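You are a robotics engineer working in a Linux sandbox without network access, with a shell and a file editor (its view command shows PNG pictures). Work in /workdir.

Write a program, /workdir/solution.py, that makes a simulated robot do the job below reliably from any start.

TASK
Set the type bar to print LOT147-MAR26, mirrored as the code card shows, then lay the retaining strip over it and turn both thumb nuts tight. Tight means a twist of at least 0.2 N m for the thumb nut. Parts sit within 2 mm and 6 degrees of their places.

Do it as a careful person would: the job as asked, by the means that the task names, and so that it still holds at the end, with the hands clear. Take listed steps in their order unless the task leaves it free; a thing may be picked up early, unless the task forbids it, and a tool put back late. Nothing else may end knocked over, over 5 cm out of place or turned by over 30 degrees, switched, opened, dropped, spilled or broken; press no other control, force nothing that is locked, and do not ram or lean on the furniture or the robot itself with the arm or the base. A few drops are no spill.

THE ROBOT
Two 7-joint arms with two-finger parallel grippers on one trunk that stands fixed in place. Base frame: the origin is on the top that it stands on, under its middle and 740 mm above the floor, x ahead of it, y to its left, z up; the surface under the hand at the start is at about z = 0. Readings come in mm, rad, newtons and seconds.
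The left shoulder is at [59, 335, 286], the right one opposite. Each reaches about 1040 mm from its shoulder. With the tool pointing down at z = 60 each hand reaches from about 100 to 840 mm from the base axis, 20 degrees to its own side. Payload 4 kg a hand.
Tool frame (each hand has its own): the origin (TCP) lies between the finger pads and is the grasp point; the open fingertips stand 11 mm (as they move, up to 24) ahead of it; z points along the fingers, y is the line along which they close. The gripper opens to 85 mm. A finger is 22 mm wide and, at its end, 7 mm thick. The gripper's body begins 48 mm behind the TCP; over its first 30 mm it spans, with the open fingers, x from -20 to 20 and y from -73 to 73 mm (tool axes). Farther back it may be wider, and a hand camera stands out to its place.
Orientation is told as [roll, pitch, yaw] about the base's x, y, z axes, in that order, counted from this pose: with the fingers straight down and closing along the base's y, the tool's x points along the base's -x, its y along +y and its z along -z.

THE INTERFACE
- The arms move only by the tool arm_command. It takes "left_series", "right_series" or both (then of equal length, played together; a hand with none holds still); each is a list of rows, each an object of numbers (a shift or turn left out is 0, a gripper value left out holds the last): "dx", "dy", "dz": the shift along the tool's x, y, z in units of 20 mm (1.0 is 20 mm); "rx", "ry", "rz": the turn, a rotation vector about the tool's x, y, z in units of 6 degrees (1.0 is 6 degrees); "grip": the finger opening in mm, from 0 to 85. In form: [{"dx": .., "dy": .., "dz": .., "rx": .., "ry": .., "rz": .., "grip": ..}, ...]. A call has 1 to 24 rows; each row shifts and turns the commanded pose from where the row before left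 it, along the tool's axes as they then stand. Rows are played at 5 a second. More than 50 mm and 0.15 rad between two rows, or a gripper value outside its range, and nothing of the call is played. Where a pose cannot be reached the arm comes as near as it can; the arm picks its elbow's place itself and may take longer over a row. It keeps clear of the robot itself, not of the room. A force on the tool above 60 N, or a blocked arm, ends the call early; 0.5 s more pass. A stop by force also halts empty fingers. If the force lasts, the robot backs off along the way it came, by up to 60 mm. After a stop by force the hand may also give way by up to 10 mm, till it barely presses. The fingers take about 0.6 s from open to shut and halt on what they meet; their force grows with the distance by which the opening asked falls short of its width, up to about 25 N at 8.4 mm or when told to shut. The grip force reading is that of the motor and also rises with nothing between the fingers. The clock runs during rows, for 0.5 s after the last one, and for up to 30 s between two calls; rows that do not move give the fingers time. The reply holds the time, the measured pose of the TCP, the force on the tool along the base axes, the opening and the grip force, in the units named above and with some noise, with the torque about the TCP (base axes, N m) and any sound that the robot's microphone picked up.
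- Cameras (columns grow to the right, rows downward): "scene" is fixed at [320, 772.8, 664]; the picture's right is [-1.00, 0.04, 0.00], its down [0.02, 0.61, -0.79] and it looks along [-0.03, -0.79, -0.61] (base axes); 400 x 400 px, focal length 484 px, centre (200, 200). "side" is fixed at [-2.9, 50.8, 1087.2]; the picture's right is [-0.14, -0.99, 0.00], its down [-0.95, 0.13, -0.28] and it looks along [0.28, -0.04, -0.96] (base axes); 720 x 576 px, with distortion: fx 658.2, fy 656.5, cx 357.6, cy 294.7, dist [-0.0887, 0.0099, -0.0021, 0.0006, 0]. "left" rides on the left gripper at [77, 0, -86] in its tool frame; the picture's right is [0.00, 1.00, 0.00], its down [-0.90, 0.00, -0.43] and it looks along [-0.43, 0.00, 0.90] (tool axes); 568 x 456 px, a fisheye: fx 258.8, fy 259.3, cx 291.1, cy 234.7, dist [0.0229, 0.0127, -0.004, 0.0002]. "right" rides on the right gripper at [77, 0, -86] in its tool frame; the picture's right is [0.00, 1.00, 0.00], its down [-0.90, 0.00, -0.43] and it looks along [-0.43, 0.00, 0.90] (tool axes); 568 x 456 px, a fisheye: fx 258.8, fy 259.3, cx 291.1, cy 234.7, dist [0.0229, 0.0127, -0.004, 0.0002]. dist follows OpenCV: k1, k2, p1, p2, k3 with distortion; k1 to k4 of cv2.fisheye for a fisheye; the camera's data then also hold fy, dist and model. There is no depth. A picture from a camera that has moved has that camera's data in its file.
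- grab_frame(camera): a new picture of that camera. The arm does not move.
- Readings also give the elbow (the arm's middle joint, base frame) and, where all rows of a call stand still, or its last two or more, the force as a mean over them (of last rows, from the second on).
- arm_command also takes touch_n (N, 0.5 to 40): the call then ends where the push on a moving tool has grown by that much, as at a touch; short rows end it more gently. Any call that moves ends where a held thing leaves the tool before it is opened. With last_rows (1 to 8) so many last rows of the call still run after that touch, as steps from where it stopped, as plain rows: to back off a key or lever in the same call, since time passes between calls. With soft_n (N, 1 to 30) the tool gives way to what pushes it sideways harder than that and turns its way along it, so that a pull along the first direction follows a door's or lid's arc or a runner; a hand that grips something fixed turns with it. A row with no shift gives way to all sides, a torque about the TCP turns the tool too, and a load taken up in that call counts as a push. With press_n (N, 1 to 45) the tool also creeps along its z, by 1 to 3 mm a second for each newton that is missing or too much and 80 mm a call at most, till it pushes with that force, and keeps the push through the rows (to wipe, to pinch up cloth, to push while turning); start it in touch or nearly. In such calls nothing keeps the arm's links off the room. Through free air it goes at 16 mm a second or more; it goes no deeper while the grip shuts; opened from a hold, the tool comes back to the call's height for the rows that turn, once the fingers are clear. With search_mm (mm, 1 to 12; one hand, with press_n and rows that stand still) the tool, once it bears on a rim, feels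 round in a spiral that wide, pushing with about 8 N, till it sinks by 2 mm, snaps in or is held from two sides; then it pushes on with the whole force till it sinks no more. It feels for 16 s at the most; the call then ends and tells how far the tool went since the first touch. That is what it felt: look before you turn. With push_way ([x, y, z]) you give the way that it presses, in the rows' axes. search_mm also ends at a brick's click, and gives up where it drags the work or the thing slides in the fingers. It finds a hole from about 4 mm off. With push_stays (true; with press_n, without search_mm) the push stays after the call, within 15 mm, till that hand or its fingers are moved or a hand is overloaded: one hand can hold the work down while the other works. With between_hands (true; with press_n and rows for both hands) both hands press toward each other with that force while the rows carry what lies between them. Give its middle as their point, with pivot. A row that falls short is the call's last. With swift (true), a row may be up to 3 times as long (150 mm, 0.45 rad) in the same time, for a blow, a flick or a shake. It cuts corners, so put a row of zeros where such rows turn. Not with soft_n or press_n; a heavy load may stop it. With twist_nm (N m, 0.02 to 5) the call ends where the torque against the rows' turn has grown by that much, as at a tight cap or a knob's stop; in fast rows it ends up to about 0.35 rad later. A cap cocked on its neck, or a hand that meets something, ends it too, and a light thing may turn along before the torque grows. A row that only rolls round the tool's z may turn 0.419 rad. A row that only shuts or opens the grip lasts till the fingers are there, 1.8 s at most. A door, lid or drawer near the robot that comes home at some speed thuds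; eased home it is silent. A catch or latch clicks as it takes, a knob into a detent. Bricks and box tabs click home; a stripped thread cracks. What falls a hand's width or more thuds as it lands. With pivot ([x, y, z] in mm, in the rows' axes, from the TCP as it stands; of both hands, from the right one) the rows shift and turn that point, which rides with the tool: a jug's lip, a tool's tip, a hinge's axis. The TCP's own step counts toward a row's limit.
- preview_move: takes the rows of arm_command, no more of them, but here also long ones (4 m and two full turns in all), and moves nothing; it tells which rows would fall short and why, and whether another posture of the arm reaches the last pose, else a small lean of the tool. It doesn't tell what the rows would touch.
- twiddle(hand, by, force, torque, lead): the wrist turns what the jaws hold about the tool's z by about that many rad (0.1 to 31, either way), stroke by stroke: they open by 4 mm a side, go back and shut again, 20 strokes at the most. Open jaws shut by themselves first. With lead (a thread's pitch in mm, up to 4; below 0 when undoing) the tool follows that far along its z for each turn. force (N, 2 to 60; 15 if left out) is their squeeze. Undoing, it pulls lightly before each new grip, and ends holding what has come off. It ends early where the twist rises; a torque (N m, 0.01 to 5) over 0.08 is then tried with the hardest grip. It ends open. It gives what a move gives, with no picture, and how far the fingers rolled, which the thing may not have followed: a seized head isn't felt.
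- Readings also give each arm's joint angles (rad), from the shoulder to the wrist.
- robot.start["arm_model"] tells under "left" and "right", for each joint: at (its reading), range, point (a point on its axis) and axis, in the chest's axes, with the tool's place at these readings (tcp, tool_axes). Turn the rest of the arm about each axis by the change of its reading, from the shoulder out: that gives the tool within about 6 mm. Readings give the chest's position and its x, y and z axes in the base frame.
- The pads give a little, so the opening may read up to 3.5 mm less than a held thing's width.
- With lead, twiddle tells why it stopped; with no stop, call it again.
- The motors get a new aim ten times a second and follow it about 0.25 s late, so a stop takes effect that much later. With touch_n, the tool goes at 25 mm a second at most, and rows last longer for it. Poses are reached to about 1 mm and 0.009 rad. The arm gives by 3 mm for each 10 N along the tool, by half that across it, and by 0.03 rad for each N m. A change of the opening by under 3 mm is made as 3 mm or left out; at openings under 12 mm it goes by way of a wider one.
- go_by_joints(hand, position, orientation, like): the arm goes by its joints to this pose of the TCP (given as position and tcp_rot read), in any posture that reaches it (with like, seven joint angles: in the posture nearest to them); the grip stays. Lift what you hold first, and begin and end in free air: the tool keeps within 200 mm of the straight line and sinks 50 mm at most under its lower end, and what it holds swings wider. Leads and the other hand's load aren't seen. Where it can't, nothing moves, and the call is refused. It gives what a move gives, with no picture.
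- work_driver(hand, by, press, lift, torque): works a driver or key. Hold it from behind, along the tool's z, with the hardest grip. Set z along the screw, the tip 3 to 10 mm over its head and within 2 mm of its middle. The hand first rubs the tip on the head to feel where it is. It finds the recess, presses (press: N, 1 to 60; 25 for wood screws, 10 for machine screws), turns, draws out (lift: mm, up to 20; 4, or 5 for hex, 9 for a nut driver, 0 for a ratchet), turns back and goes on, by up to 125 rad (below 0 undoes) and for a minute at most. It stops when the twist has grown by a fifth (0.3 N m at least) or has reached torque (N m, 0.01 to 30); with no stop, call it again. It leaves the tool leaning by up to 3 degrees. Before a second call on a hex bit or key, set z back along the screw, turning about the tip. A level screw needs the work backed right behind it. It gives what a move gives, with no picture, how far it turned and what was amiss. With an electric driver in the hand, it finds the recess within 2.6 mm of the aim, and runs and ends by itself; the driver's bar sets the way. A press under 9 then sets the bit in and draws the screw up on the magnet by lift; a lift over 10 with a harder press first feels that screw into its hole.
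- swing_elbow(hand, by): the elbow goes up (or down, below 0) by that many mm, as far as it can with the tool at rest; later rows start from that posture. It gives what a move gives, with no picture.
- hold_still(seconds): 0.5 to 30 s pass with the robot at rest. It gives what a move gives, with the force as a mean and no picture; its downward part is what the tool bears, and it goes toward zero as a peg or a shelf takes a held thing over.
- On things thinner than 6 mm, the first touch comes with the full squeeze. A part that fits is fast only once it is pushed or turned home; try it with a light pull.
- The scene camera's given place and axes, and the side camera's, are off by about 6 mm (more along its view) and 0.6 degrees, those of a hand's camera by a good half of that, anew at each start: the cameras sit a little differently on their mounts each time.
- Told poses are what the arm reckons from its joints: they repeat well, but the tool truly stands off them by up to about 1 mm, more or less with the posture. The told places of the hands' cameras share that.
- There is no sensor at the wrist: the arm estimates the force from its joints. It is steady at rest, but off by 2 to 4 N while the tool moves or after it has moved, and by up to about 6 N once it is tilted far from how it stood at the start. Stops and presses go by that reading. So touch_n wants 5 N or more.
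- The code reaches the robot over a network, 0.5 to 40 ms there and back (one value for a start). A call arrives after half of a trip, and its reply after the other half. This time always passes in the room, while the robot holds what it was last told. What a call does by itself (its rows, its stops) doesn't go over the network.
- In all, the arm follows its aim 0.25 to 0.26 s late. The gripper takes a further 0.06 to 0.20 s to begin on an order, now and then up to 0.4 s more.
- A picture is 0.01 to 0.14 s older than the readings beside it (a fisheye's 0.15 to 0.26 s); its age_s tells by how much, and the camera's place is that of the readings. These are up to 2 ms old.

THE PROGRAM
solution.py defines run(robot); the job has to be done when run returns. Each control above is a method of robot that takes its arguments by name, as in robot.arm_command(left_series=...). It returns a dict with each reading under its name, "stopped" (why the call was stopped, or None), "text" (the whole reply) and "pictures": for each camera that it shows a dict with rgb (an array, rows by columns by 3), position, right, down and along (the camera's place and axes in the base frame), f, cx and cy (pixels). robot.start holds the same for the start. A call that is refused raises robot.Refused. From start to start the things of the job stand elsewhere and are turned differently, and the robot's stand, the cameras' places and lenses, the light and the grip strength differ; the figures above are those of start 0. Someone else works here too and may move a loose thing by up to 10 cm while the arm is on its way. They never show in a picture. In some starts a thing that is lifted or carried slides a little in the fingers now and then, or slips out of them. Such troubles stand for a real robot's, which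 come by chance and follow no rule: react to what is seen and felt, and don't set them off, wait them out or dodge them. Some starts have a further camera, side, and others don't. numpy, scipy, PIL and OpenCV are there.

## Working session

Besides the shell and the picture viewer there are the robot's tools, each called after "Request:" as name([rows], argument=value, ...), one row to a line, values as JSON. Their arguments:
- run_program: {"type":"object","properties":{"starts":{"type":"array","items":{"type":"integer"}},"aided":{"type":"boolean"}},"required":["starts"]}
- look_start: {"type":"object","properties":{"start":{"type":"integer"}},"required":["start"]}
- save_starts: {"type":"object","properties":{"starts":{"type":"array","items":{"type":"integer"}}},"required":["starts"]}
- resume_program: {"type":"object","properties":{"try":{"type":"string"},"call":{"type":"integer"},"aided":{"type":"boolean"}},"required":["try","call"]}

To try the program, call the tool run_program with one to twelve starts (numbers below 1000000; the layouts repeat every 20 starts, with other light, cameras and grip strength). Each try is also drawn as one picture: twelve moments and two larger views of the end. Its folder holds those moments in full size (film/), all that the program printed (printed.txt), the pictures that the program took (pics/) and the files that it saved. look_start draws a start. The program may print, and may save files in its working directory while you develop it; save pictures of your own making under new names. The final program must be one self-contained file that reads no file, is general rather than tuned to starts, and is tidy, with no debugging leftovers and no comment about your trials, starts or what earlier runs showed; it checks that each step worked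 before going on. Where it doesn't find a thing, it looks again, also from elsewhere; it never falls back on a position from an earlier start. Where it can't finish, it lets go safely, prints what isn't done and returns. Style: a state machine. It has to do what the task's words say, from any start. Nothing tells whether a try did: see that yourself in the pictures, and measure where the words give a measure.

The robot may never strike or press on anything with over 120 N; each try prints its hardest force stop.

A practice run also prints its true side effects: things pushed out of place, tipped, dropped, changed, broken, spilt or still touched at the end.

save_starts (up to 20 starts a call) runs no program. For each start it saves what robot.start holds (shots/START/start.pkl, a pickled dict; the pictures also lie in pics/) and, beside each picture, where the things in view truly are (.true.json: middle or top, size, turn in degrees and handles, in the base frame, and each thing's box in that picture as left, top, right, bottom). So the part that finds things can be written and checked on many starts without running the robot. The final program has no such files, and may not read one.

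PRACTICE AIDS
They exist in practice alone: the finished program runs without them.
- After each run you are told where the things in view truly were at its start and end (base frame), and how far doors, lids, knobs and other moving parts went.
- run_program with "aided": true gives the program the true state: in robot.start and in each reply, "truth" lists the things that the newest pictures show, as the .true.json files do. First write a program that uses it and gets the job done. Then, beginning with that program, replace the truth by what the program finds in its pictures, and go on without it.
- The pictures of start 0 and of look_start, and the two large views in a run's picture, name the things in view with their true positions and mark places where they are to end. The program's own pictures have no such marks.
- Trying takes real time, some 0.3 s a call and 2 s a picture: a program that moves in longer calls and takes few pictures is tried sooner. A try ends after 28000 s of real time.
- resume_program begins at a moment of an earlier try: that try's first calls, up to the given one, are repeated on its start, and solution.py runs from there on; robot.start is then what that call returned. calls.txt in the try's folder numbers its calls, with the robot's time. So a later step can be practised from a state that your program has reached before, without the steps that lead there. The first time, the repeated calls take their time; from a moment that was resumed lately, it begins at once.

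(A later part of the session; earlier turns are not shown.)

```bash
cd /workdir; cat src/g_job.py
```

```text
# ---------------------------------------------------------------- the job

MOST_TROUBLES = 24
TIGHT_TORQUE, TIGHT_PROOFS = 0.2, 6


class Job:
    """The state machine. Each state is a method that gives the next state, or None at the end."""

    def __init__(self, robot):
        self.robot = robot
        self.failures = (Trouble, robot.Refused, ValueError, cv2.error)
        self.arms = [Arm(name, robot) for name in ("left", "right")]
        self.scene = Scene(self.arms)
        self.planner = Planner(self.scene)
        self.arm, self.part, self.plan, self.held = self.arms[0], None, None, None
        self.troubles, self.doubts = 0, []

    def run(self):
        state = self.begin
        while state is not None:
            try:
                state = self.give_up() if self.troubles > MOST_TROUBLES else state()
            except self.failures as trouble:
                self.count_trouble(trouble)
                state = self.recover

    def count_trouble(self, what):
        print(what)
        self.troubles += 1
        if self.part is not None:
            self.part.troubles += 1

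    # -------- moves

    def travel(self, goal, opening=None):
        arm, load = self.arm, None
        if self.held is not None:
            load = (self.part.corners(self.held.place) - self.held.pose.p) @ self.held.pose.axes
        arm.move(self.planner.route(arm, goal, self.held.width if self.held else opening or arm.opening, load), opening)

    def park(self):
        if np.linalg.norm(self.arm.pose.p - self.arm.parking.p) > 20:
            self.travel(self.arm.parking)
        if self.arm.is_contorted:
            self.arm.straighten()

    def use(self, arm):
        if arm is not self.arm:
            self.park()
            self.arm = arm

    def view_from(self, pose, opening=None):
        self.travel(pose, opening)
        return self.arm.view()

    def view_of(self, point, height):
        """A view from above a point, by the arm on that side if it can."""
        for arm in sorted(self.arms, key=lambda arm: -arm.side * point[1] - 100 * (arm is self.arm)):
            for pose in self.planner.overlooks(arm, point, height, (90 * arm.side, 180, -90 * arm.side, 0)):
                self.use(arm)
                return self.view_from(pose, 60.0)
        return None

    def views_round(self, point):
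        views = [self.view_of(point + aside, 110.0) for aside in ([25.0, -55.0, 0.0], [-60.0, 0.0, 0.0], [25.0, 55.0, 0.0])]
        if not any(views):
            raise Trouble("no hand can look there")
        return [view for view in views if view is not None]

    def take(self, grasp):
        """Comes down round the part and closes on it."""
        self.use(grasp.arm)
        part, arm = self.part, self.arm
        clear = max(12.0, part.high - part.tip_height + 6)
        self.travel(grasp.pose.raised(clear), grasp.width + part.finger_room)
        self.scene.failed_grasps.append(grasp.pose)
        if arm.lower(clear):
            if arm.pose.p[2] - grasp.pose.p[2] > 4:
                raise Trouble(f"the fingers touched something beside the {part.name}")
            arm.go(arm.pose.raised(1.0))
        if not -3.5 < arm.grip(0.0) - grasp.width < 2.0:
            raise Trouble(f"the fingers did not close on the {part.name}")
        self.scene.failed_grasps.pop()
        self.held = grasp

    def lift(self):
        rise = max(LOOSE_TOP + TRAVEL_GAP + 2 - self.held.place.p[2], 28.0)
        self.arm.move(line(self.arm.pose, self.arm.pose.raised(rise), 12.0))

    def let_go(self):
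        self.arm.grip(self.held.width + self.part.release_room)
        self.held = None
        self.arm.move(line(self.arm.pose, self.arm.pose.raised(30.0), 15.0))

    def look_in_hand(self, allowed, adopt):
        """Checks that the part sits in the fingers as reckoned, within that much, and may adopt what is seen.
        Every third try goes by the reckoning alone, in case that the light deceives."""
        view, expected = self.arm.view(), self.held.place_at(*self.arm.measured())
        seen = self.part.find_in_hand(view, expected) if self.part.troubles % 3 < 2 else None
        if seen is not None and apart(seen.p, expected.p) > allowed:
            raise Trouble(f"the {self.part.name} has shifted in the fingers")
        if seen is not None and adopt:
            self.held = replace(self.held, pose=self.arm.pose_reached(), place=seen)
        return view

    def sits_at(self, target):
        """Whether the part shows at that place, at a first or a second look."""
        pose, opening = self.plan.grasp.pose_for(target), self.plan.grasp.width + self.part.release_room
        looks = [pose.raised(45.0), replace(pose, p=pose.p + pose.axes @ [0.0, 30.0, -75.0])]
        for look in looks:
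            with suppress(Trouble):
                if self.part.sits_at(self.view_from(look, opening), target):
                    return True
        return False

    def stroke(self, start, turn_a_row):
        """Turns the nut clockwise, by little enough for the fingers to pass the end slug, and goes back open."""
        nut, end = self.part, replace(start, yaw=start.yaw - self.part.swing)
        self.arm.move([start, 0.0, *line(start, end, turn=turn_a_row), end, NUT_WIDE + nut.release_room,
                       *line(end, start, turn=23.5)], free=False)

    def nut_resists(self, start):
        """Whether a stroke meets the twist of a tight nut."""
        nut, arm = self.part, self.arm
        if abs(arm.grip(0.0) - NUT_WIDE) > 3.5:
            raise Trouble(f"the fingers did not close on the {nut.name}")
        resisted = arm.roll(-nut.swing, TIGHT_TORQUE)
        arm.move([NUT_WIDE + nut.release_room, *line(arm.pose, start), start, start])
        return resisted

    # -------- states: finding things

    def begin(self):
        for arm in self.arms:
            learn_colours(arm.view(self.robot.start["pictures"][arm.name]))
        self.use(self.arms[1])
        self.park()
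        return self.survey

    def survey(self):
        """Looks over the whole table, each hand over its half."""
        views, self.plan = [], None
        for arm in sorted(self.arms, key=lambda arm: arm is not self.arm):
            self.use(arm)
            shift = 40.0 * (self.troubles % 3 - 1) if self.troubles else 0.0
            for y in (150.0 + shift, 380.0 + shift):
                pose = arm.wound(Pose(np.array([340.0, y * arm.side, 290.0]), 90 * arm.side))
                views.append(self.view_from(arm.eased(pose), 85.0))
        self.scene.survey(views)
        return self.calibrate

    def calibrate(self):
        """Lets each hand look at the empty bar from several sides, to learn its camera's mount and the bar's place."""
        bar = self.scene.bar
        for arm in sorted((arm for arm in self.arms if arm.bar is None), key=lambda arm: arm is not self.arm):
            self.use(arm)
            sides = [(110, 90 * arm.side), (-20, 90 * arm.side), (-20, 180), (-90, -90 * arm.side)]
            poses = [arm.eased(arm.wound(Pose(bar.p + [0.0, y * arm.side, 115.0], yaw))) for y, yaw in sides]
            views = [self.view_from(pose, 60.0) for pose in poses]
            mount, place, share = calibrate(views[2:] + views[:2], bar)
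            if share < 0.7:
                raise Trouble(f"the {arm.name} camera's views of the bar do not agree")
            arm.eye.mount, arm.bar = mount, place
            self.scene.bar = place
        return self.choose_part

    def choose_part(self):
        self.part, self.plan = next((part for part in self.scene.steps if not part.done), None), None
        if self.part is None:
            return self.finish
        if self.arm.is_contorted:
            self.park()
        if self.part.place is not None:
            return self.find_part
        if isinstance(self.part, Slug) and self.scene.specks + self.scene.lumps:
            return self.search if self.scene.specks else self.examine_lump
        raise Trouble(f"the {self.part.name} is not in sight")

    def search(self):
        """Reads the next group of specks. One that shows no sign is kept as a lump."""
        specks = self.scene.specks
        groups = [[other for other in specks if apart(other, speck) < 110] for speck in specks]
        centre = np.mean(max(groups, key=len), axis=0) * [1, 1, 0] + (TRAY_FLOOR + GLYPH_Z) * UP
        view = self.view_of(centre, 125.0)
        self.scene.lumps.append(specks.pop(np.argmin([apart(speck, centre) for speck in specks])))
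        if view is not None:
            self.scene.read_slugs(view, centre)
            self.scene.find_lumps(view, centre)
        return self.choose_part

    def examine_lump(self):
        """Looks from three sides at a lump, which may be a fallen slug."""
        lump = self.scene.lumps.pop()
        views = self.views_round(lump)
        for view in views:
            self.scene.read_slugs(view, lump * [1, 1, 0] + (TRAY_FLOOR + GLYPH_Z) * UP)
        colour = partial(slug_colour, self.scene.pale_solids())
        fallen = Fallen.find(views, colour, SLUG_POSTURES, lump, self.scene.floors(lump)) if self.part.place is None else None
        if fallen is None or (fallen.is_upright and fallen.place.p[2] <= TRAY_FLOOR):
            return self.choose_part
        self.count_trouble("a slug has fallen")
        self.scene.lumps = [other for other in self.scene.lumps if apart(other, fallen.place.p) > 25]
        self.part = fallen
        return self.pick_up

    def examine_nut(self):
        """Looks from three sides at a nut that has not shown its flat top, and so tells how it lies."""
        nut, point = self.part, self.part.place.p
        views = self.views_round(point)
        fallen = Fallen.find(views, brass_colour, NUT_POSTURES, point, self.scene.floors(point))
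        if fallen is None or fallen.posture is not NUT_ON_EDGE:
            nut.place = nut.find_near(views[0], (fallen or nut).place)
            if nut.place is None:
                raise Trouble(f"the {nut.name} is no longer where it was")
            if not nut.is_upside_down(views):
                return self.pick_up
            fallen = Fallen(NUT_UPSIDE_DOWN, nut.place)
        self.count_trouble(f"the {nut.name} has fallen over")
        self.part, nut.place = fallen, None
        return self.pick_up

    def find_part(self):
        """Looks at the part from above and then from where the hand comes down, which gives its height too."""
        part, expected = self.part, self.part.place
        grasp = self.planner.likely_grasp(part, self.arm)
        self.use(grasp.arm)
        first = self.view_from(self.planner.first_look(part, grasp), grasp.width + part.finger_room)
        if not part.sight(first, self.scene):
            if isinstance(part, Nut):
                return self.examine_nut
            raise Trouble(f"the {part.name} is no longer where it was")
        if apart(part.place.p, expected.p) > 30:
            self.count_trouble(f"the {part.name} has moved")
            return self.find_part
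        grasp = self.planner.likely_grasp(part, self.arm)
        second = self.view_from(self.planner.second_look(part, self.arm, grasp, first))
        place = part.measure(first, second)
        if place is None:
            self.count_trouble(f"the {part.name} has moved")
            return self.examine_nut if isinstance(part, Nut) and part.troubles % 2 == 0 else self.find_part
        part.place = place
        return self.examine_nut if isinstance(part, Nut) and part.is_upside_down([first, second]) else self.pick_up

    # -------- states: moving things

    def pick_up(self):
        plan = self.planner.plan(self.part, self.arm)
        self.take(plan.grasp)
        self.plan = plan
        if plan.final:
            self.look_in_hand(6.0, adopt=isinstance(self.part, Slug))
        self.lift()
        return self.carry if plan.final else self.set_down

    def carry(self):
        """Brings the part over its place and looks how it sits in the fingers."""
        part, arm, target = self.part, self.arm, self.plan.target
        self.travel(self.held.pose_for(target).raised(HOVER - target.p[2]))
        view = self.look_in_hand(part.play, adopt=isinstance(part, Strip))
        if isinstance(part, Slug):
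            shift = fit_bar(view, arm.bar, CODE.index(part.sign) + 2).p - arm.bar.p
            self.plan = replace(self.plan, target=Place(target.p + shift, target.yaw))
        return self.put_in

    def put_in(self):
        """Lowers the part into its place, feeling for the way in where it meets a rim."""
        part, arm = self.part, self.arm
        seated = self.held.pose_for(self.plan.target)
        above = part.rim - part.seat + 4
        arm.go(seated.raised(above), step=10.0)
        touched = arm.lower(0.0, above + 3)
        if touched and arm.pose.p[2] - seated.p[2] > part.seat_doubt:
            arm.feel_in(8, 3)
        if abs(arm.pose.p[2] - seated.p[2]) > part.seat_doubt + 2:
            raise Trouble(f"the {part.name} did not go in")
        if isinstance(part, Nut):
            return self.run_down
        self.let_go()
        return self.check_seat

    def check_seat(self):
        """Looks whether the part sits in its place. A nut that does is taken again to be run down."""
        part, target = self.part, self.plan.target
        if not self.sits_at(target):
            self.count_trouble(f"the {part.name} is not in its place")
            return self.survey
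        if isinstance(part, Nut):
            seated = self.plan.grasp.pose_for(target)
            self.travel(seated.raised(16.0))
            if self.arm.lower(16.0):
                raise Trouble(f"the fingers touched something beside the {part.name}")
            return self.run_down
        part.place, part.done = target, True
        return self.choose_part

    def run_down(self):
        """Turns the nut down its free thread, with the hand following it."""
        nut, self.held = self.part, None
        free_thread, sink = nut.seat - BAR_TOP - STRIP_THICK, THREAD_PITCH * nut.swing / 360
        start = Pose(np.r_[self.arm.pose.p[:2], self.plan.grasp.pose_for(self.plan.target).p[2]], self.arm.pose.yaw)
        for count in range(1, math.ceil(free_thread / sink) + 3):
            self.stroke(start.raised(-min(count * sink, free_thread)), 23.5)
        return self.tighten

    def tighten(self):
        """Goes on with slow strokes till the nut has resisted with the full twist again and again."""
        nut, start, proofs = self.part, self.arm.pose, 0
        for _ in range(30):
            proofs += self.nut_resists(start)
            self.stroke(start, 4.5)
            self.stroke(start, 4.5)
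            if proofs == TIGHT_PROOFS:
                break
        else:
            self.doubts.append(f"the {nut.name} is not proved tight")
        self.arm.move(line(start, start.raised(35.0), 15.0))
        nut.place, nut.done = self.plan.target, True
        return self.choose_part

    def set_down(self):
        """Stands the part on a free spot, from which it is taken anew."""
        part, target = self.part, self.plan.target
        self.travel(self.held.pose_for(target).raised(16.0))
        self.arm.lower(10.0, 12.0)
        self.let_go()
        part.place, self.plan = target, None
        if isinstance(part, Fallen):
            return self.survey if part.is_upright else self.turn_over
        return self.find_part

    def turn_over(self):
        """Takes a fallen part with the hand tilted, to set it down in its next posture."""
        arm = self.planner.turning_arm(self.part, self.arm)
        if arm is None:
            raise Trouble(f"no hand can stand the {self.part.name} up")
        grasp, following, turned = self.part.turning(arm)
        self.take(grasp)
        self.lift()
        self.part, self.held, self.plan = following, turned, Plan(0.0, turned, turned.place, False)
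        return self.set_down

    # -------- states: troubles and the end

    def holds_part(self):
        return self.held is not None and abs(self.arm.grip(0.0) - self.held.width) < 4

    def free_hand(self):
        arm, self.held = self.arm, None
        arm.grip(min(85.0, max(arm.opening, arm.value("gripper_width") + 8)))
        arm.go(arm.pose.at_least(100.0), step=15.0)

    def recover(self):
        """Sets down what the hand still holds; else frees the hand and looks where things are now."""
        arm = self.arm
        if self.holds_part():
            arm.go(arm.pose.raised(max(0.0, HOVER - self.held.place_at(*arm.measured()).p[2])), step=15.0)
            self.plan = self.planner.to_spot(self.part, [self.held], arm) or Plan(0.0, self.held, self.part.place, False)
            return self.set_down
        self.free_hand()
        return self.check_seat if self.plan is not None and self.plan.final else self.survey

    def give_up(self):
        """Lets go only of what has a support: a free spot, or else whatever lies below."""
        with suppress(*self.failures):
            if self.recover() == self.set_down:
                self.set_down()
        with suppress(*self.failures):
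            if self.holds_part():
                self.arm.lower(self.arm.pose.p[2])
            self.free_hand()
        return self.finish()

    def finish(self):
        with suppress(*self.failures):
            self.park()
        missing = [f"the {part.name} is not in place" for part in self.scene.steps if not part.done] + self.doubts
        print("Not done: " + ", ".join(missing) if missing else "Done: the type is set and clamped.")
        return None


def run(robot):
    Job(robot).run()
```

```bash
cd /workdir; cat src/e_scene.py; cat dev/hook.py; cat dev/exe.py
```

```text
# ---------------------------------------------------------------- scene

TABLE_MIDDLE, TABLE_HALF, CELL = np.array([370.0, 0.0, 0.0]), (330.0, 580.0), 2.5
MAST_COLUMNS, ARM_RADIUS, HAND_RADIUS = [((10.0, 0.0), 60.0, 150.0), ((-10.0, 0.0), 45.0, np.inf)], 55.0, 80.0
LOOSE_TOP = TRAY_FLOOR + SLUG_HIGH


class Scene:
    """Where the things stand, as far as the cameras have told, and how much room they leave."""

    def __init__(self, arms):
        self.arms = arms
        self.slugs = {sign: Slug(sign) for sign in FONT}
        self.strip, self.nuts = Strip(), [Nut(1), Nut(-1)]
        self.steps = [self.slugs[sign] for sign in CODE] + [self.strip] + self.nuts
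        self.bar, self.rest, self.trays = None, None, []
        self.specks, self.lumps, self.failed_grasps = [], [], []
        self.card_y = self.card_x = np.zeros(1)

    def survey(self, views):
        """Takes the places of everything that is not yet put in from views of the whole table."""
        table = grid(*TABLE_HALF, CELL) + TABLE_MIDDLE
        self.bar = self.bar or self.find_bar(views, table + 18 * UP)
        if self.bar is None:
            raise Trouble("the type bar is not in sight")
        if not self.strip.done:
            strip = find_strip(views, table + (REST_TOP + STRIP_THICK) * UP)
            self.strip.place = strip and Place(strip.p + REST_TOP * UP, strip.yaw)
            self.rest = self.rest or self.strip.place
        self.find_cards(views, table)
        self.find_specks(views, table + 28 * UP)
        self.find_trays(views)
        self.find_waiting_nuts(views)

    @staticmethod
    def find_bar(views, table):
        tone, seen = mosaic(views, table, "tone")
        grey = morph(seen & (tone > 0.55) & (tone < 1.7), cv2.MORPH_CLOSE, 1)
        for blob in blobs(morph(grey, cv2.MORPH_OPEN, 7), 1500):
            place, size = long_box(table[blob])
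            if abs(size[0] - PLATE_SIZE[0]) < 40 and abs(size[1] - PLATE_SIZE[1]) < 25:
                return place
        return None

    def find_cards(self, views, table):
        """Finds the line at the table's far side where the standing cards begin. Other things may stand beside them."""
        tone, seen = mosaic(views, table, "tone")
        pale = seen & (tone > 0.55) & (table[..., 0] > self.bar.p[0] + 100)
        if self.strip.place is not None:
            pale &= box_gap(table, self.strip.place, STRIP_SIZE) > 10
        large = morph(morph(pale, cv2.MORPH_CLOSE, 3), cv2.MORPH_OPEN, 8)
        front = np.where(large, table[..., 0], table[-1, 0, 0] - 60).min(axis=0)
        for beside in (slice(None, np.argmax(large.any(axis=0)) + 30), slice(-np.argmax(large.any(axis=0)[::-1]) - 30, None)):
            front[beside] = front[beside].min()
        self.card_y = table[0, :, 1]
        self.card_x = ndimage.grey_erosion(front, structure=-0.3 * CELL * np.abs(np.arange(-12, 13)))

    def find_specks(self, views, table):
        """Notes the small pale things on the table, which have to be read from close by."""
        tone, seen = mosaic(views, table, "tone")
        ground = cv2.medianBlur(np.clip(50 * tone + 128, 0, 255).astype(np.uint8), 25) / 50 - 128 / 50
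        pale = (tone > np.maximum(ground + 0.45, 0.2)) & (tone < 1.7) & self.is_table(table) & morph(seen, cv2.MORPH_ERODE, 8)
        specks = [table[blob].mean(axis=0) for blob in blobs(morph(pale, cv2.MORPH_OPEN, 1), 14) if blob.sum() < 500]
        self.specks, self.lumps = [speck for speck in specks if self.card_gap(speck * [1, 1, 0]) > 20], []
        for slug in self.slugs.values():
            slug.place = slug.place if slug.done else None

    def find_trays(self, views):
        """Fits a tray round each group of specks, and forgets the specks that are far from trays and bar."""
        if not self.trays and len(self.specks) > 1:
            specks, labels = np.array(self.specks), fclusterdata(self.specks, 68, "distance")
            self.trays = [long_box(specks[labels == label])[0] for label in set(labels) if np.sum(labels == label) > 3]
        for index, tray in enumerate(self.trays):
            view = min(views, key=lambda view: apart(view.place, tray.p))
            self.trays[index] = best_place(view, -np.minimum(view.tone, 0.1), TRAY_EDGES, tray, 20, (0.0,), np.arange(-9.0, 9.1, 1.5))
        if self.trays:
            self.specks = [speck for speck in self.specks if self.tray_gap(speck) < 120 or box_gap(speck, self.bar, PLATE_SIZE) < 220]

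    def find_waiting_nuts(self, views):
        """Takes the clear rings for nuts, and where those are too few, other patches of brass."""
        waiting, middle = [nut for nut in self.nuts if not nut.done], TABLE_MIDDLE + NUT_HIGH * UP
        found = [point for score, point in find_nuts(views, middle, *TABLE_HALF, self.is_table) if score > 0.4]
        if len(found) < len(waiting):
            points = grid(*TABLE_HALF, 1.5) + middle
            brass = np.any([brass_colour(view, points) > 0.6 for view in views], axis=0)
            patches = [points[blob].mean(axis=0) for blob in blobs(morph(brass & self.is_table(points), cv2.MORPH_OPEN, 2), 40)]
            found += [patch for patch in patches if all(apart(patch, other) > 20 for other in found)]
        found = sorted(found[:len(waiting)], key=lambda point: point[1])
        for nut in waiting:
            nut.place = Place(found.pop(0) - NUT_HIGH * UP, self.bar.yaw) if found else None

    def tray_gap(self, point):
        return min((box_gap(point, tray, TRAY_SIZE) for tray in self.trays), default=math.inf)

    def read_slugs(self, view, centre):
        """Notes the places of the slugs that stand round a point at the height of their faces, and gives them."""
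        read = []
        for _, sign, face in find_faces(view, centre, 120, self.is_table):
            slug = self.slugs[sign]
            if not slug.done and slug not in read:
                slug.place = slug.stand_under(face, self.bar.yaw)
                self.specks = [speck for speck in self.specks if apart(speck, face.p) > 18]
                self.lumps = [lump for lump in self.lumps if apart(lump, face.p) > 18]
                read.append(slug)
        return read

    def pale_solids(self):
        """The bar and the slugs that have been read."""
        slugs = [solid for slug in self.slugs.values() if slug.place is not None for solid in slug.place.point(SLUG_SOLIDS)]
        return slugs + [self.bar.point(block(PLATE_SIZE, 0.0, PLATE_TOP)), self.bar.point(block(BAR_SIZE, 0.0, BAR_TOP))]

    def find_lumps(self, view, centre):
        """Notes what looks like a slug round a point and has shown no sign."""
        points = grid(120, 120, 1.0) + np.r_[centre[:2], 20.0]
        pale = (slug_colour(self.pale_solids(), view, points) > 0.7) & self.is_table(points)
        for blob in blobs(morph(pale, cv2.MORPH_OPEN, 4), 150):
            lump = points[blob].mean(axis=0)
            is_new = all(apart(lump, other) > 20 for other in self.specks + self.lumps)
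            if is_new and blob.sum() < 2000 and self.card_gap(view.at_height(lump, 0.0)) > 20:
                self.lumps.append(lump)

    def robot_gap(self, points):
        columns = MAST_COLUMNS + [(arm.shoulder[:2], ARM_RADIUS, np.inf) for arm in self.arms]
        return np.min([np.maximum(np.linalg.norm(points[..., :2] - middle, axis=-1) - radius, points[..., 2] - top)
                       for middle, radius, top in columns], axis=0)

    def card_gap(self, points):
        face = np.interp(points[..., 1], self.card_y, self.card_x) + CARD_LEAN * np.minimum(points[..., 2], CARD_HIGH)
        return np.maximum(face - points[..., 0], points[..., 2] - CARD_HIGH)

    def is_table(self, points):
        """Which points lie over the table or a tray."""
        level_points = points * [1, 1, 0]
        free = (self.card_gap(level_points) > 4) & (self.robot_gap(points) > 15) & (box_gap(points, self.bar, PLATE_SIZE) > 6)
        if self.strip.place is not None and not self.strip.done:
            free &= box_gap(points, self.strip.place, STRIP_SIZE) > 6
        return free

    def tall_gap(self, points, arm):
        """The distance of points from the cards and from the rest of the robot, with its other hand parked."""
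        other = next(other for other in self.arms if other is not arm).parking.p
        hand = np.maximum(np.linalg.norm(points[..., :2] - other[:2], axis=-1) - HAND_RADIUS, other[2] - 25 - points[..., 2])
        return np.minimum(np.minimum(self.card_gap(points), self.robot_gap(points)), hand).min()

    def travel_gap(self, points, arm):
        """The distance of points from everything, wherever the loose things may be."""
        bar = np.maximum(box_gap(points, self.bar, PLATE_SIZE), points[..., 2] - POCKET_FLOOR - SLUG_HIGH) if self.bar else np.inf
        return min(self.tall_gap(points, arm), np.min(bar), points[..., 2].min() - LOOSE_TOP)

    def low_gap(self, points, part):
        """The distance of points from the low things on the table other than this part."""
        others = [other for other in [*self.slugs.values(), self.strip, *self.nuts] if other.place is not None and other is not part]
        blocks = [(other.place, other.size, other.place.p[2] + other.high) for other in others]
        blocks += [(Place(speck), (26.0, 26.0), LOOSE_TOP) for speck in self.specks + self.lumps]
        blocks += [(self.bar, PLATE_SIZE, PLATE_TOP), (self.bar, BAR_SIZE, BAR_TOP)]
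        blocks += [(self.bar.shifted(end * STUD_X), (12.0, 12.0), STUD_TOP) for end in (-1, 1)]
        blocks += [(self.rest, REST_SIZE, REST_TOP)] if self.rest else []
        rims = [(np.abs(box_gap(points, tray, TRAY_SIZE) + TRAY_RIM / 2) - TRAY_RIM / 2 - 1, TRAY_TOP) for tray in self.trays]
        gaps = rims + [(box_gap(points, place, size), top) for place, size, top in blocks]
        return min(np.maximum(gap, points[..., 2] - top).min() for gap, top in gaps)

    def floors(self, point):
        """The heights at which a thing near this point may lie."""
        tops = [(self.bar, PLATE_SIZE, PLATE_TOP), (self.bar, BAR_SIZE, BAR_TOP), (self.rest, REST_SIZE, REST_TOP),
                (self.strip.place, STRIP_SIZE, REST_TOP + STRIP_THICK)]
        near = {top for place, size, top in tops if place is not None and box_gap(point, place, size) < 12}
        return sorted(near | {floor for floor, side in ((0.0, 1), (TRAY_FLOOR, -1)) if side * self.tray_gap(point) > -12})

    def free_spots(self, part):
        """Points of the bare table beyond the bar that leave room for a hand, the nearest to the part first."""
        if part is self.strip:
            return [self.rest.p]
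        points = (grid(180, 60, 30) @ about_z(self.bar.yaw).T + self.bar.p + [130, 0, 0]).reshape(-1, 3)
        spots = [point for point in points if self.card_gap(point) > 60 and self.low_gap(point, part) > 38 and self.tray_gap(point) > 0]
        return sorted(spots, key=lambda point: apart(point, part.place.p))


def hull_points(poses, opening, load=None):
    """The outside of the hand, and of a load given in the tool frame, at each of the poses."""
    hull = hand_hull(round(opening))
    hull = hull if load is None else np.concatenate([hull, load])
    return np.concatenate([pose.p + hull @ pose.axes.T for pose in poses])


# ---- development hook
import pickle as _pickle, time as _time
_count = [0]
_tag = [""]
_truth = [None]
_elbows = []


def _view(self, picture=None):
    truth = self.robot.start.get("truth")
    if picture is None:
        reply = self.robot.grab_frame(camera=self.name)
        picture, truth = reply["pictures"][self.name], reply.get("truth")
    _truth[0] = truth
    tcp, tool = self.measured()
    pic = dict(picture)
    pic["rgb"] = cv2.imencode(".png", np.asarray(picture["rgb"]))[1]
    _pickle.dump(dict(picture=pic, arm=self.name, tcp=tcp, tool=tool, opening=self.value("gripper_width"), truth=truth,
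                      tag=_tag[0], mount=self.eye.mount.copy(), wood=self.eye.wood, paper=self.eye.paper,
                      time=self.reading["time"]), open(f"view_{_count[0]:03d}.pkl", "wb"))
    _count[0] += 1
    return View(picture, self.eye, tcp, tool, self.value("gripper_width"))


Arm.view = _view
_log = open("log.txt", "w")


def log(*a):
    print(*a, file=_log, flush=True)


def _f(x, n=1):
    if isinstance(x, Place):
        return f"{np.round(x.p, n).tolist()}@{x.yaw:.{n}f}"
    if isinstance(x, Pose):
        return f"{np.round(x.p, n).tolist()}@{x.yaw:.{n}f}" + (f"t{x.tilt:.0f}" if abs(x.tilt) > 1 else "")
    return str(x)


_NAMES = dict(zip('LOT147-MAR2635F', 'letter l,letter o,letter t,figure one,figure four,figure seven,dash,letter m,letter a,letter r,figure two,figure six,figure three,figure five,letter f'.split(',')))


def _true(part):
    if isinstance(part, Fallen):
        return [(t["name"], t["centre"], t["yaw"], t.get("tilt")) for t in _truth[0] or [] if apart(t["centre"], part.place.p) < 30]
    key = _NAMES[part.sign] + " slug" if isinstance(part, Slug) else "retaining strip" if isinstance(part, Strip) else "nut"
    return [(t["centre"], t["yaw"], t.get("tilt")) for t in _truth[0] or [] if key in t["name"]]


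class _Spy:
    def __init__(self, robot):
        self._r, self.start, self.Refused, self.n = robot, robot.start, robot.Refused, 0

    def __getattr__(self, name):
        def call(**kw):
            self.n += 1
            r = getattr(self._r, name)(**kw)
            if name == "grab_frame" and self.n < 6:
                log("grab keys", list(r))
            if name != "grab_frame":
                h = kw.get("hand") or ("left" if "left_series" in kw else "right")
                extra = {k: v for k, v in r.items() if not k.startswith(("left_", "right_", "chest", "text", "time", "stopped", "pictures", "truth")) and "joints allow" not in k and "head pan" not in k}
                q = r[h + "_joint angles"]
                _elbows.append((h[0], *r[h + "_elbow"], *r[h + "_position"]))
                if name == "swing_elbow":
                    log("      swing", kw, r[h + "_elbow"], r[h + "_position"], r["text"][:0 if len(_elbows) > 400 else 200].replace("\n", "|"))
                if r["stopped"] or extra or name == "go_by_joints" or max(abs(q[0]), abs(q[2]), abs(q[6])) > 2.9 or r[h + "_elbow"][2] < 400:
                    log("      call", self.n, name, h[0], r[h + "_position"], "F", r[h + "_ft_force"], "w", r[h + "_gripper_width"], (r["stopped"] or "").replace("the force on the tool changed by as much as was asked; the commanded pose now lies on the row's line, as far along as the tool got", "TOUCH"), extra or "",
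                        ("q", q, r[h + "_elbow"]) if max(abs(q[0]), abs(q[2]), abs(q[6])) > 2.9 or r[h + "_elbow"][2] < 500 else "")
            return r
        return call


def _wrap(name):
    inner = getattr(Job, name)

    def state(self):
        _tag[0] = name + ":" + (self.part.name if self.part else "")
        n0, v0, c0 = self.robot.n, _count[0], _time.process_time()
        before = self.held
        try:
            return inner(self)
        except Exception as e:
            log("   !!", repr(e) if isinstance(e, Trouble) else __import__("traceback").format_exc()[-700:])
            raise
        finally:
            more = ""
            if name == "calibrate":
                more = [(a.name, np.round(a.eye.mount * [1, 1, 1, 57.3, 57.3, 57.3], 2).tolist(), _f(a.bar, 2)) for a in self.arms]
            if name == "survey":
                more = f"bar {_f(self.scene.bar)} strip {_f(self.scene.strip.place)} nuts {[_f(n.place) for n in self.scene.nuts]} specks {len(self.scene.specks)}"
            if name == "search":
                more = "".join(s for s, p in self.scene.slugs.items() if p.place is not None) + f" specks {len(self.scene.specks)} lumps {[np.round(l[:2]).tolist() for l in self.scene.lumps]}"
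            if name in ("find_part", "check_seat"):
                more = f"{_f(self.part.place)} true {_true(self.part)}"
            if name in ("examine_lump", "examine_nut", "set_down", "turn_over") and isinstance(self.part, Fallen):
                more = f"{self.part.posture.leans} {_f(self.part.place)} {_f(self.arm.pose)} q {self.arm.value('joint angles')} true {_true(self.part)}"
            if name == "tighten":
                more = "".join(_proofs); _proofs.clear()
                self.arm.view(); more += f" true {_true(self.part)}"
            if name == "pick_up" and self.plan:
                more = f"{_f(self.plan.grasp.pose)} final {self.plan.final} w {self.arm.value('gripper_width')}"
            log(f"{n0} v{v0} t{self.arm.reading['time']:.0f} c{_time.process_time() - c0:.0f}", self.arm.name[0], _tag[0], more)
    state.__name__ = name
    setattr(Job, name, state)


_proofs = []


def _spy(owner, name, tell):
    inner = getattr(owner, name) if not isinstance(owner, dict) else owner[name]

    def outer(*a, **k):
        r = inner(*a, **k)
        tell(r, *a)
        return r
    if isinstance(owner, dict):
        owner[name] = outer
    else:
        setattr(owner, name, outer)


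for _c in (Slug, Strip, Nut):
    _spy(_c, "find_in_hand", lambda r, s, v, e: log(f"      in hand exp {_f(e)} moved {r and np.round((r.p - e.p) @ v.tool, 2).tolist()} {r and round(wrapped(r.yaw - e.yaw), 1)} true {_true(s)}"))
    _spy(_c, "sits_at", lambda r, s, v, e: log(f"      sits {r} target {_f(e)} seen {_f(s.find_near(v, e))}"))
_spy(Job, "nut_resists", lambda r, *a: _proofs.append("X" if r else "."))
_spy(globals(), "unevenness", lambda r, *a: log(f"      unevenness {r:.3f}"))
_spy(globals(), "fit_silhouette", lambda r, *a: log(f"      silhouette {r[0]:.2f} {r[1]} {_f(r[2])}"))
_spy(globals(), "fit_strip", lambda r, *a: log(f"      strip {_f(r[0])} {np.round(r[1], 1)} {r[2]:.2f}"))
for _name in "recover survey calibrate search examine_lump examine_nut find_part pick_up carry put_in check_seat set_down turn_over run_down tighten give_up finish".split():
    _wrap(_name)


def run(robot):
    Job(_Spy(robot)).run()
    log("elbows right min y", min((e for e in _elbows if e[0] == "r"), key=lambda e: e[2]), "left max y", max((e for e in _elbows if e[0] == "l"), key=lambda e: e[2]))



_begin, _carry, _put = Job.begin, Job.carry, Job.put_in
_rng = np.random.default_rng(int(abs(__import__("time").time() * 1000)) % 100000)
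_dropped = {}
_DROPS = {"retaining strip": 3, "right thumb nut": 3, "left thumb nut": 2}
MOST_TROUBLES = 45


def _c(self):
    part, arm = self.part, self.arm
    if _dropped.get(part.name, 0) >= _DROPS.get(part.name, 0):
        return _carry(self)
    _dropped[part.name] = _dropped.get(part.name, 0) + 1
    goal = self.held.pose_for(self.plan.target).raised(HOVER - self.plan.target.p[2])
    load = (self.part.corners(self.held.place) - self.held.pose.p) @ self.held.pose.axes
    route = self.planner.route(arm, goal, self.held.width, load)
    k = int(_rng.integers(1, max(2, len(route) - 3)))
    if _rng.random() < 0.5:
        k = max(1, len(route) - 4 - int(_rng.integers(0, 3)))
    log("   DROP at", _f(route[k]), k, len(route))
    rows = arm.rows(route[max(0, k - 20):][:24]) if k <= 20 else None
    if rows is None:
        arm.move(route[:k - 10])
        route, k = route[k - 10:], 10
        rows = arm.rows(route[:24])
    rows[max(0, k - 1)]["grip"] = arm.opening = min(85.0, self.held.width + 12)
    arm.take_over(self.robot.arm_command(**{f"{arm.name}_series": rows}))
    raise Trouble("dropped on purpose")


def _skip(self):
    nut = self.part
    self.held = None
    start = self.arm.pose
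    for _ in range(3):
        self.stroke(start, 23.5)
    self.arm.move(line(start, start.raised(35.0), 15.0))
    nut.place, nut.done = self.plan.target, True
    return self.choose_part


Job.carry, Job.run_down = _c, _skip
```

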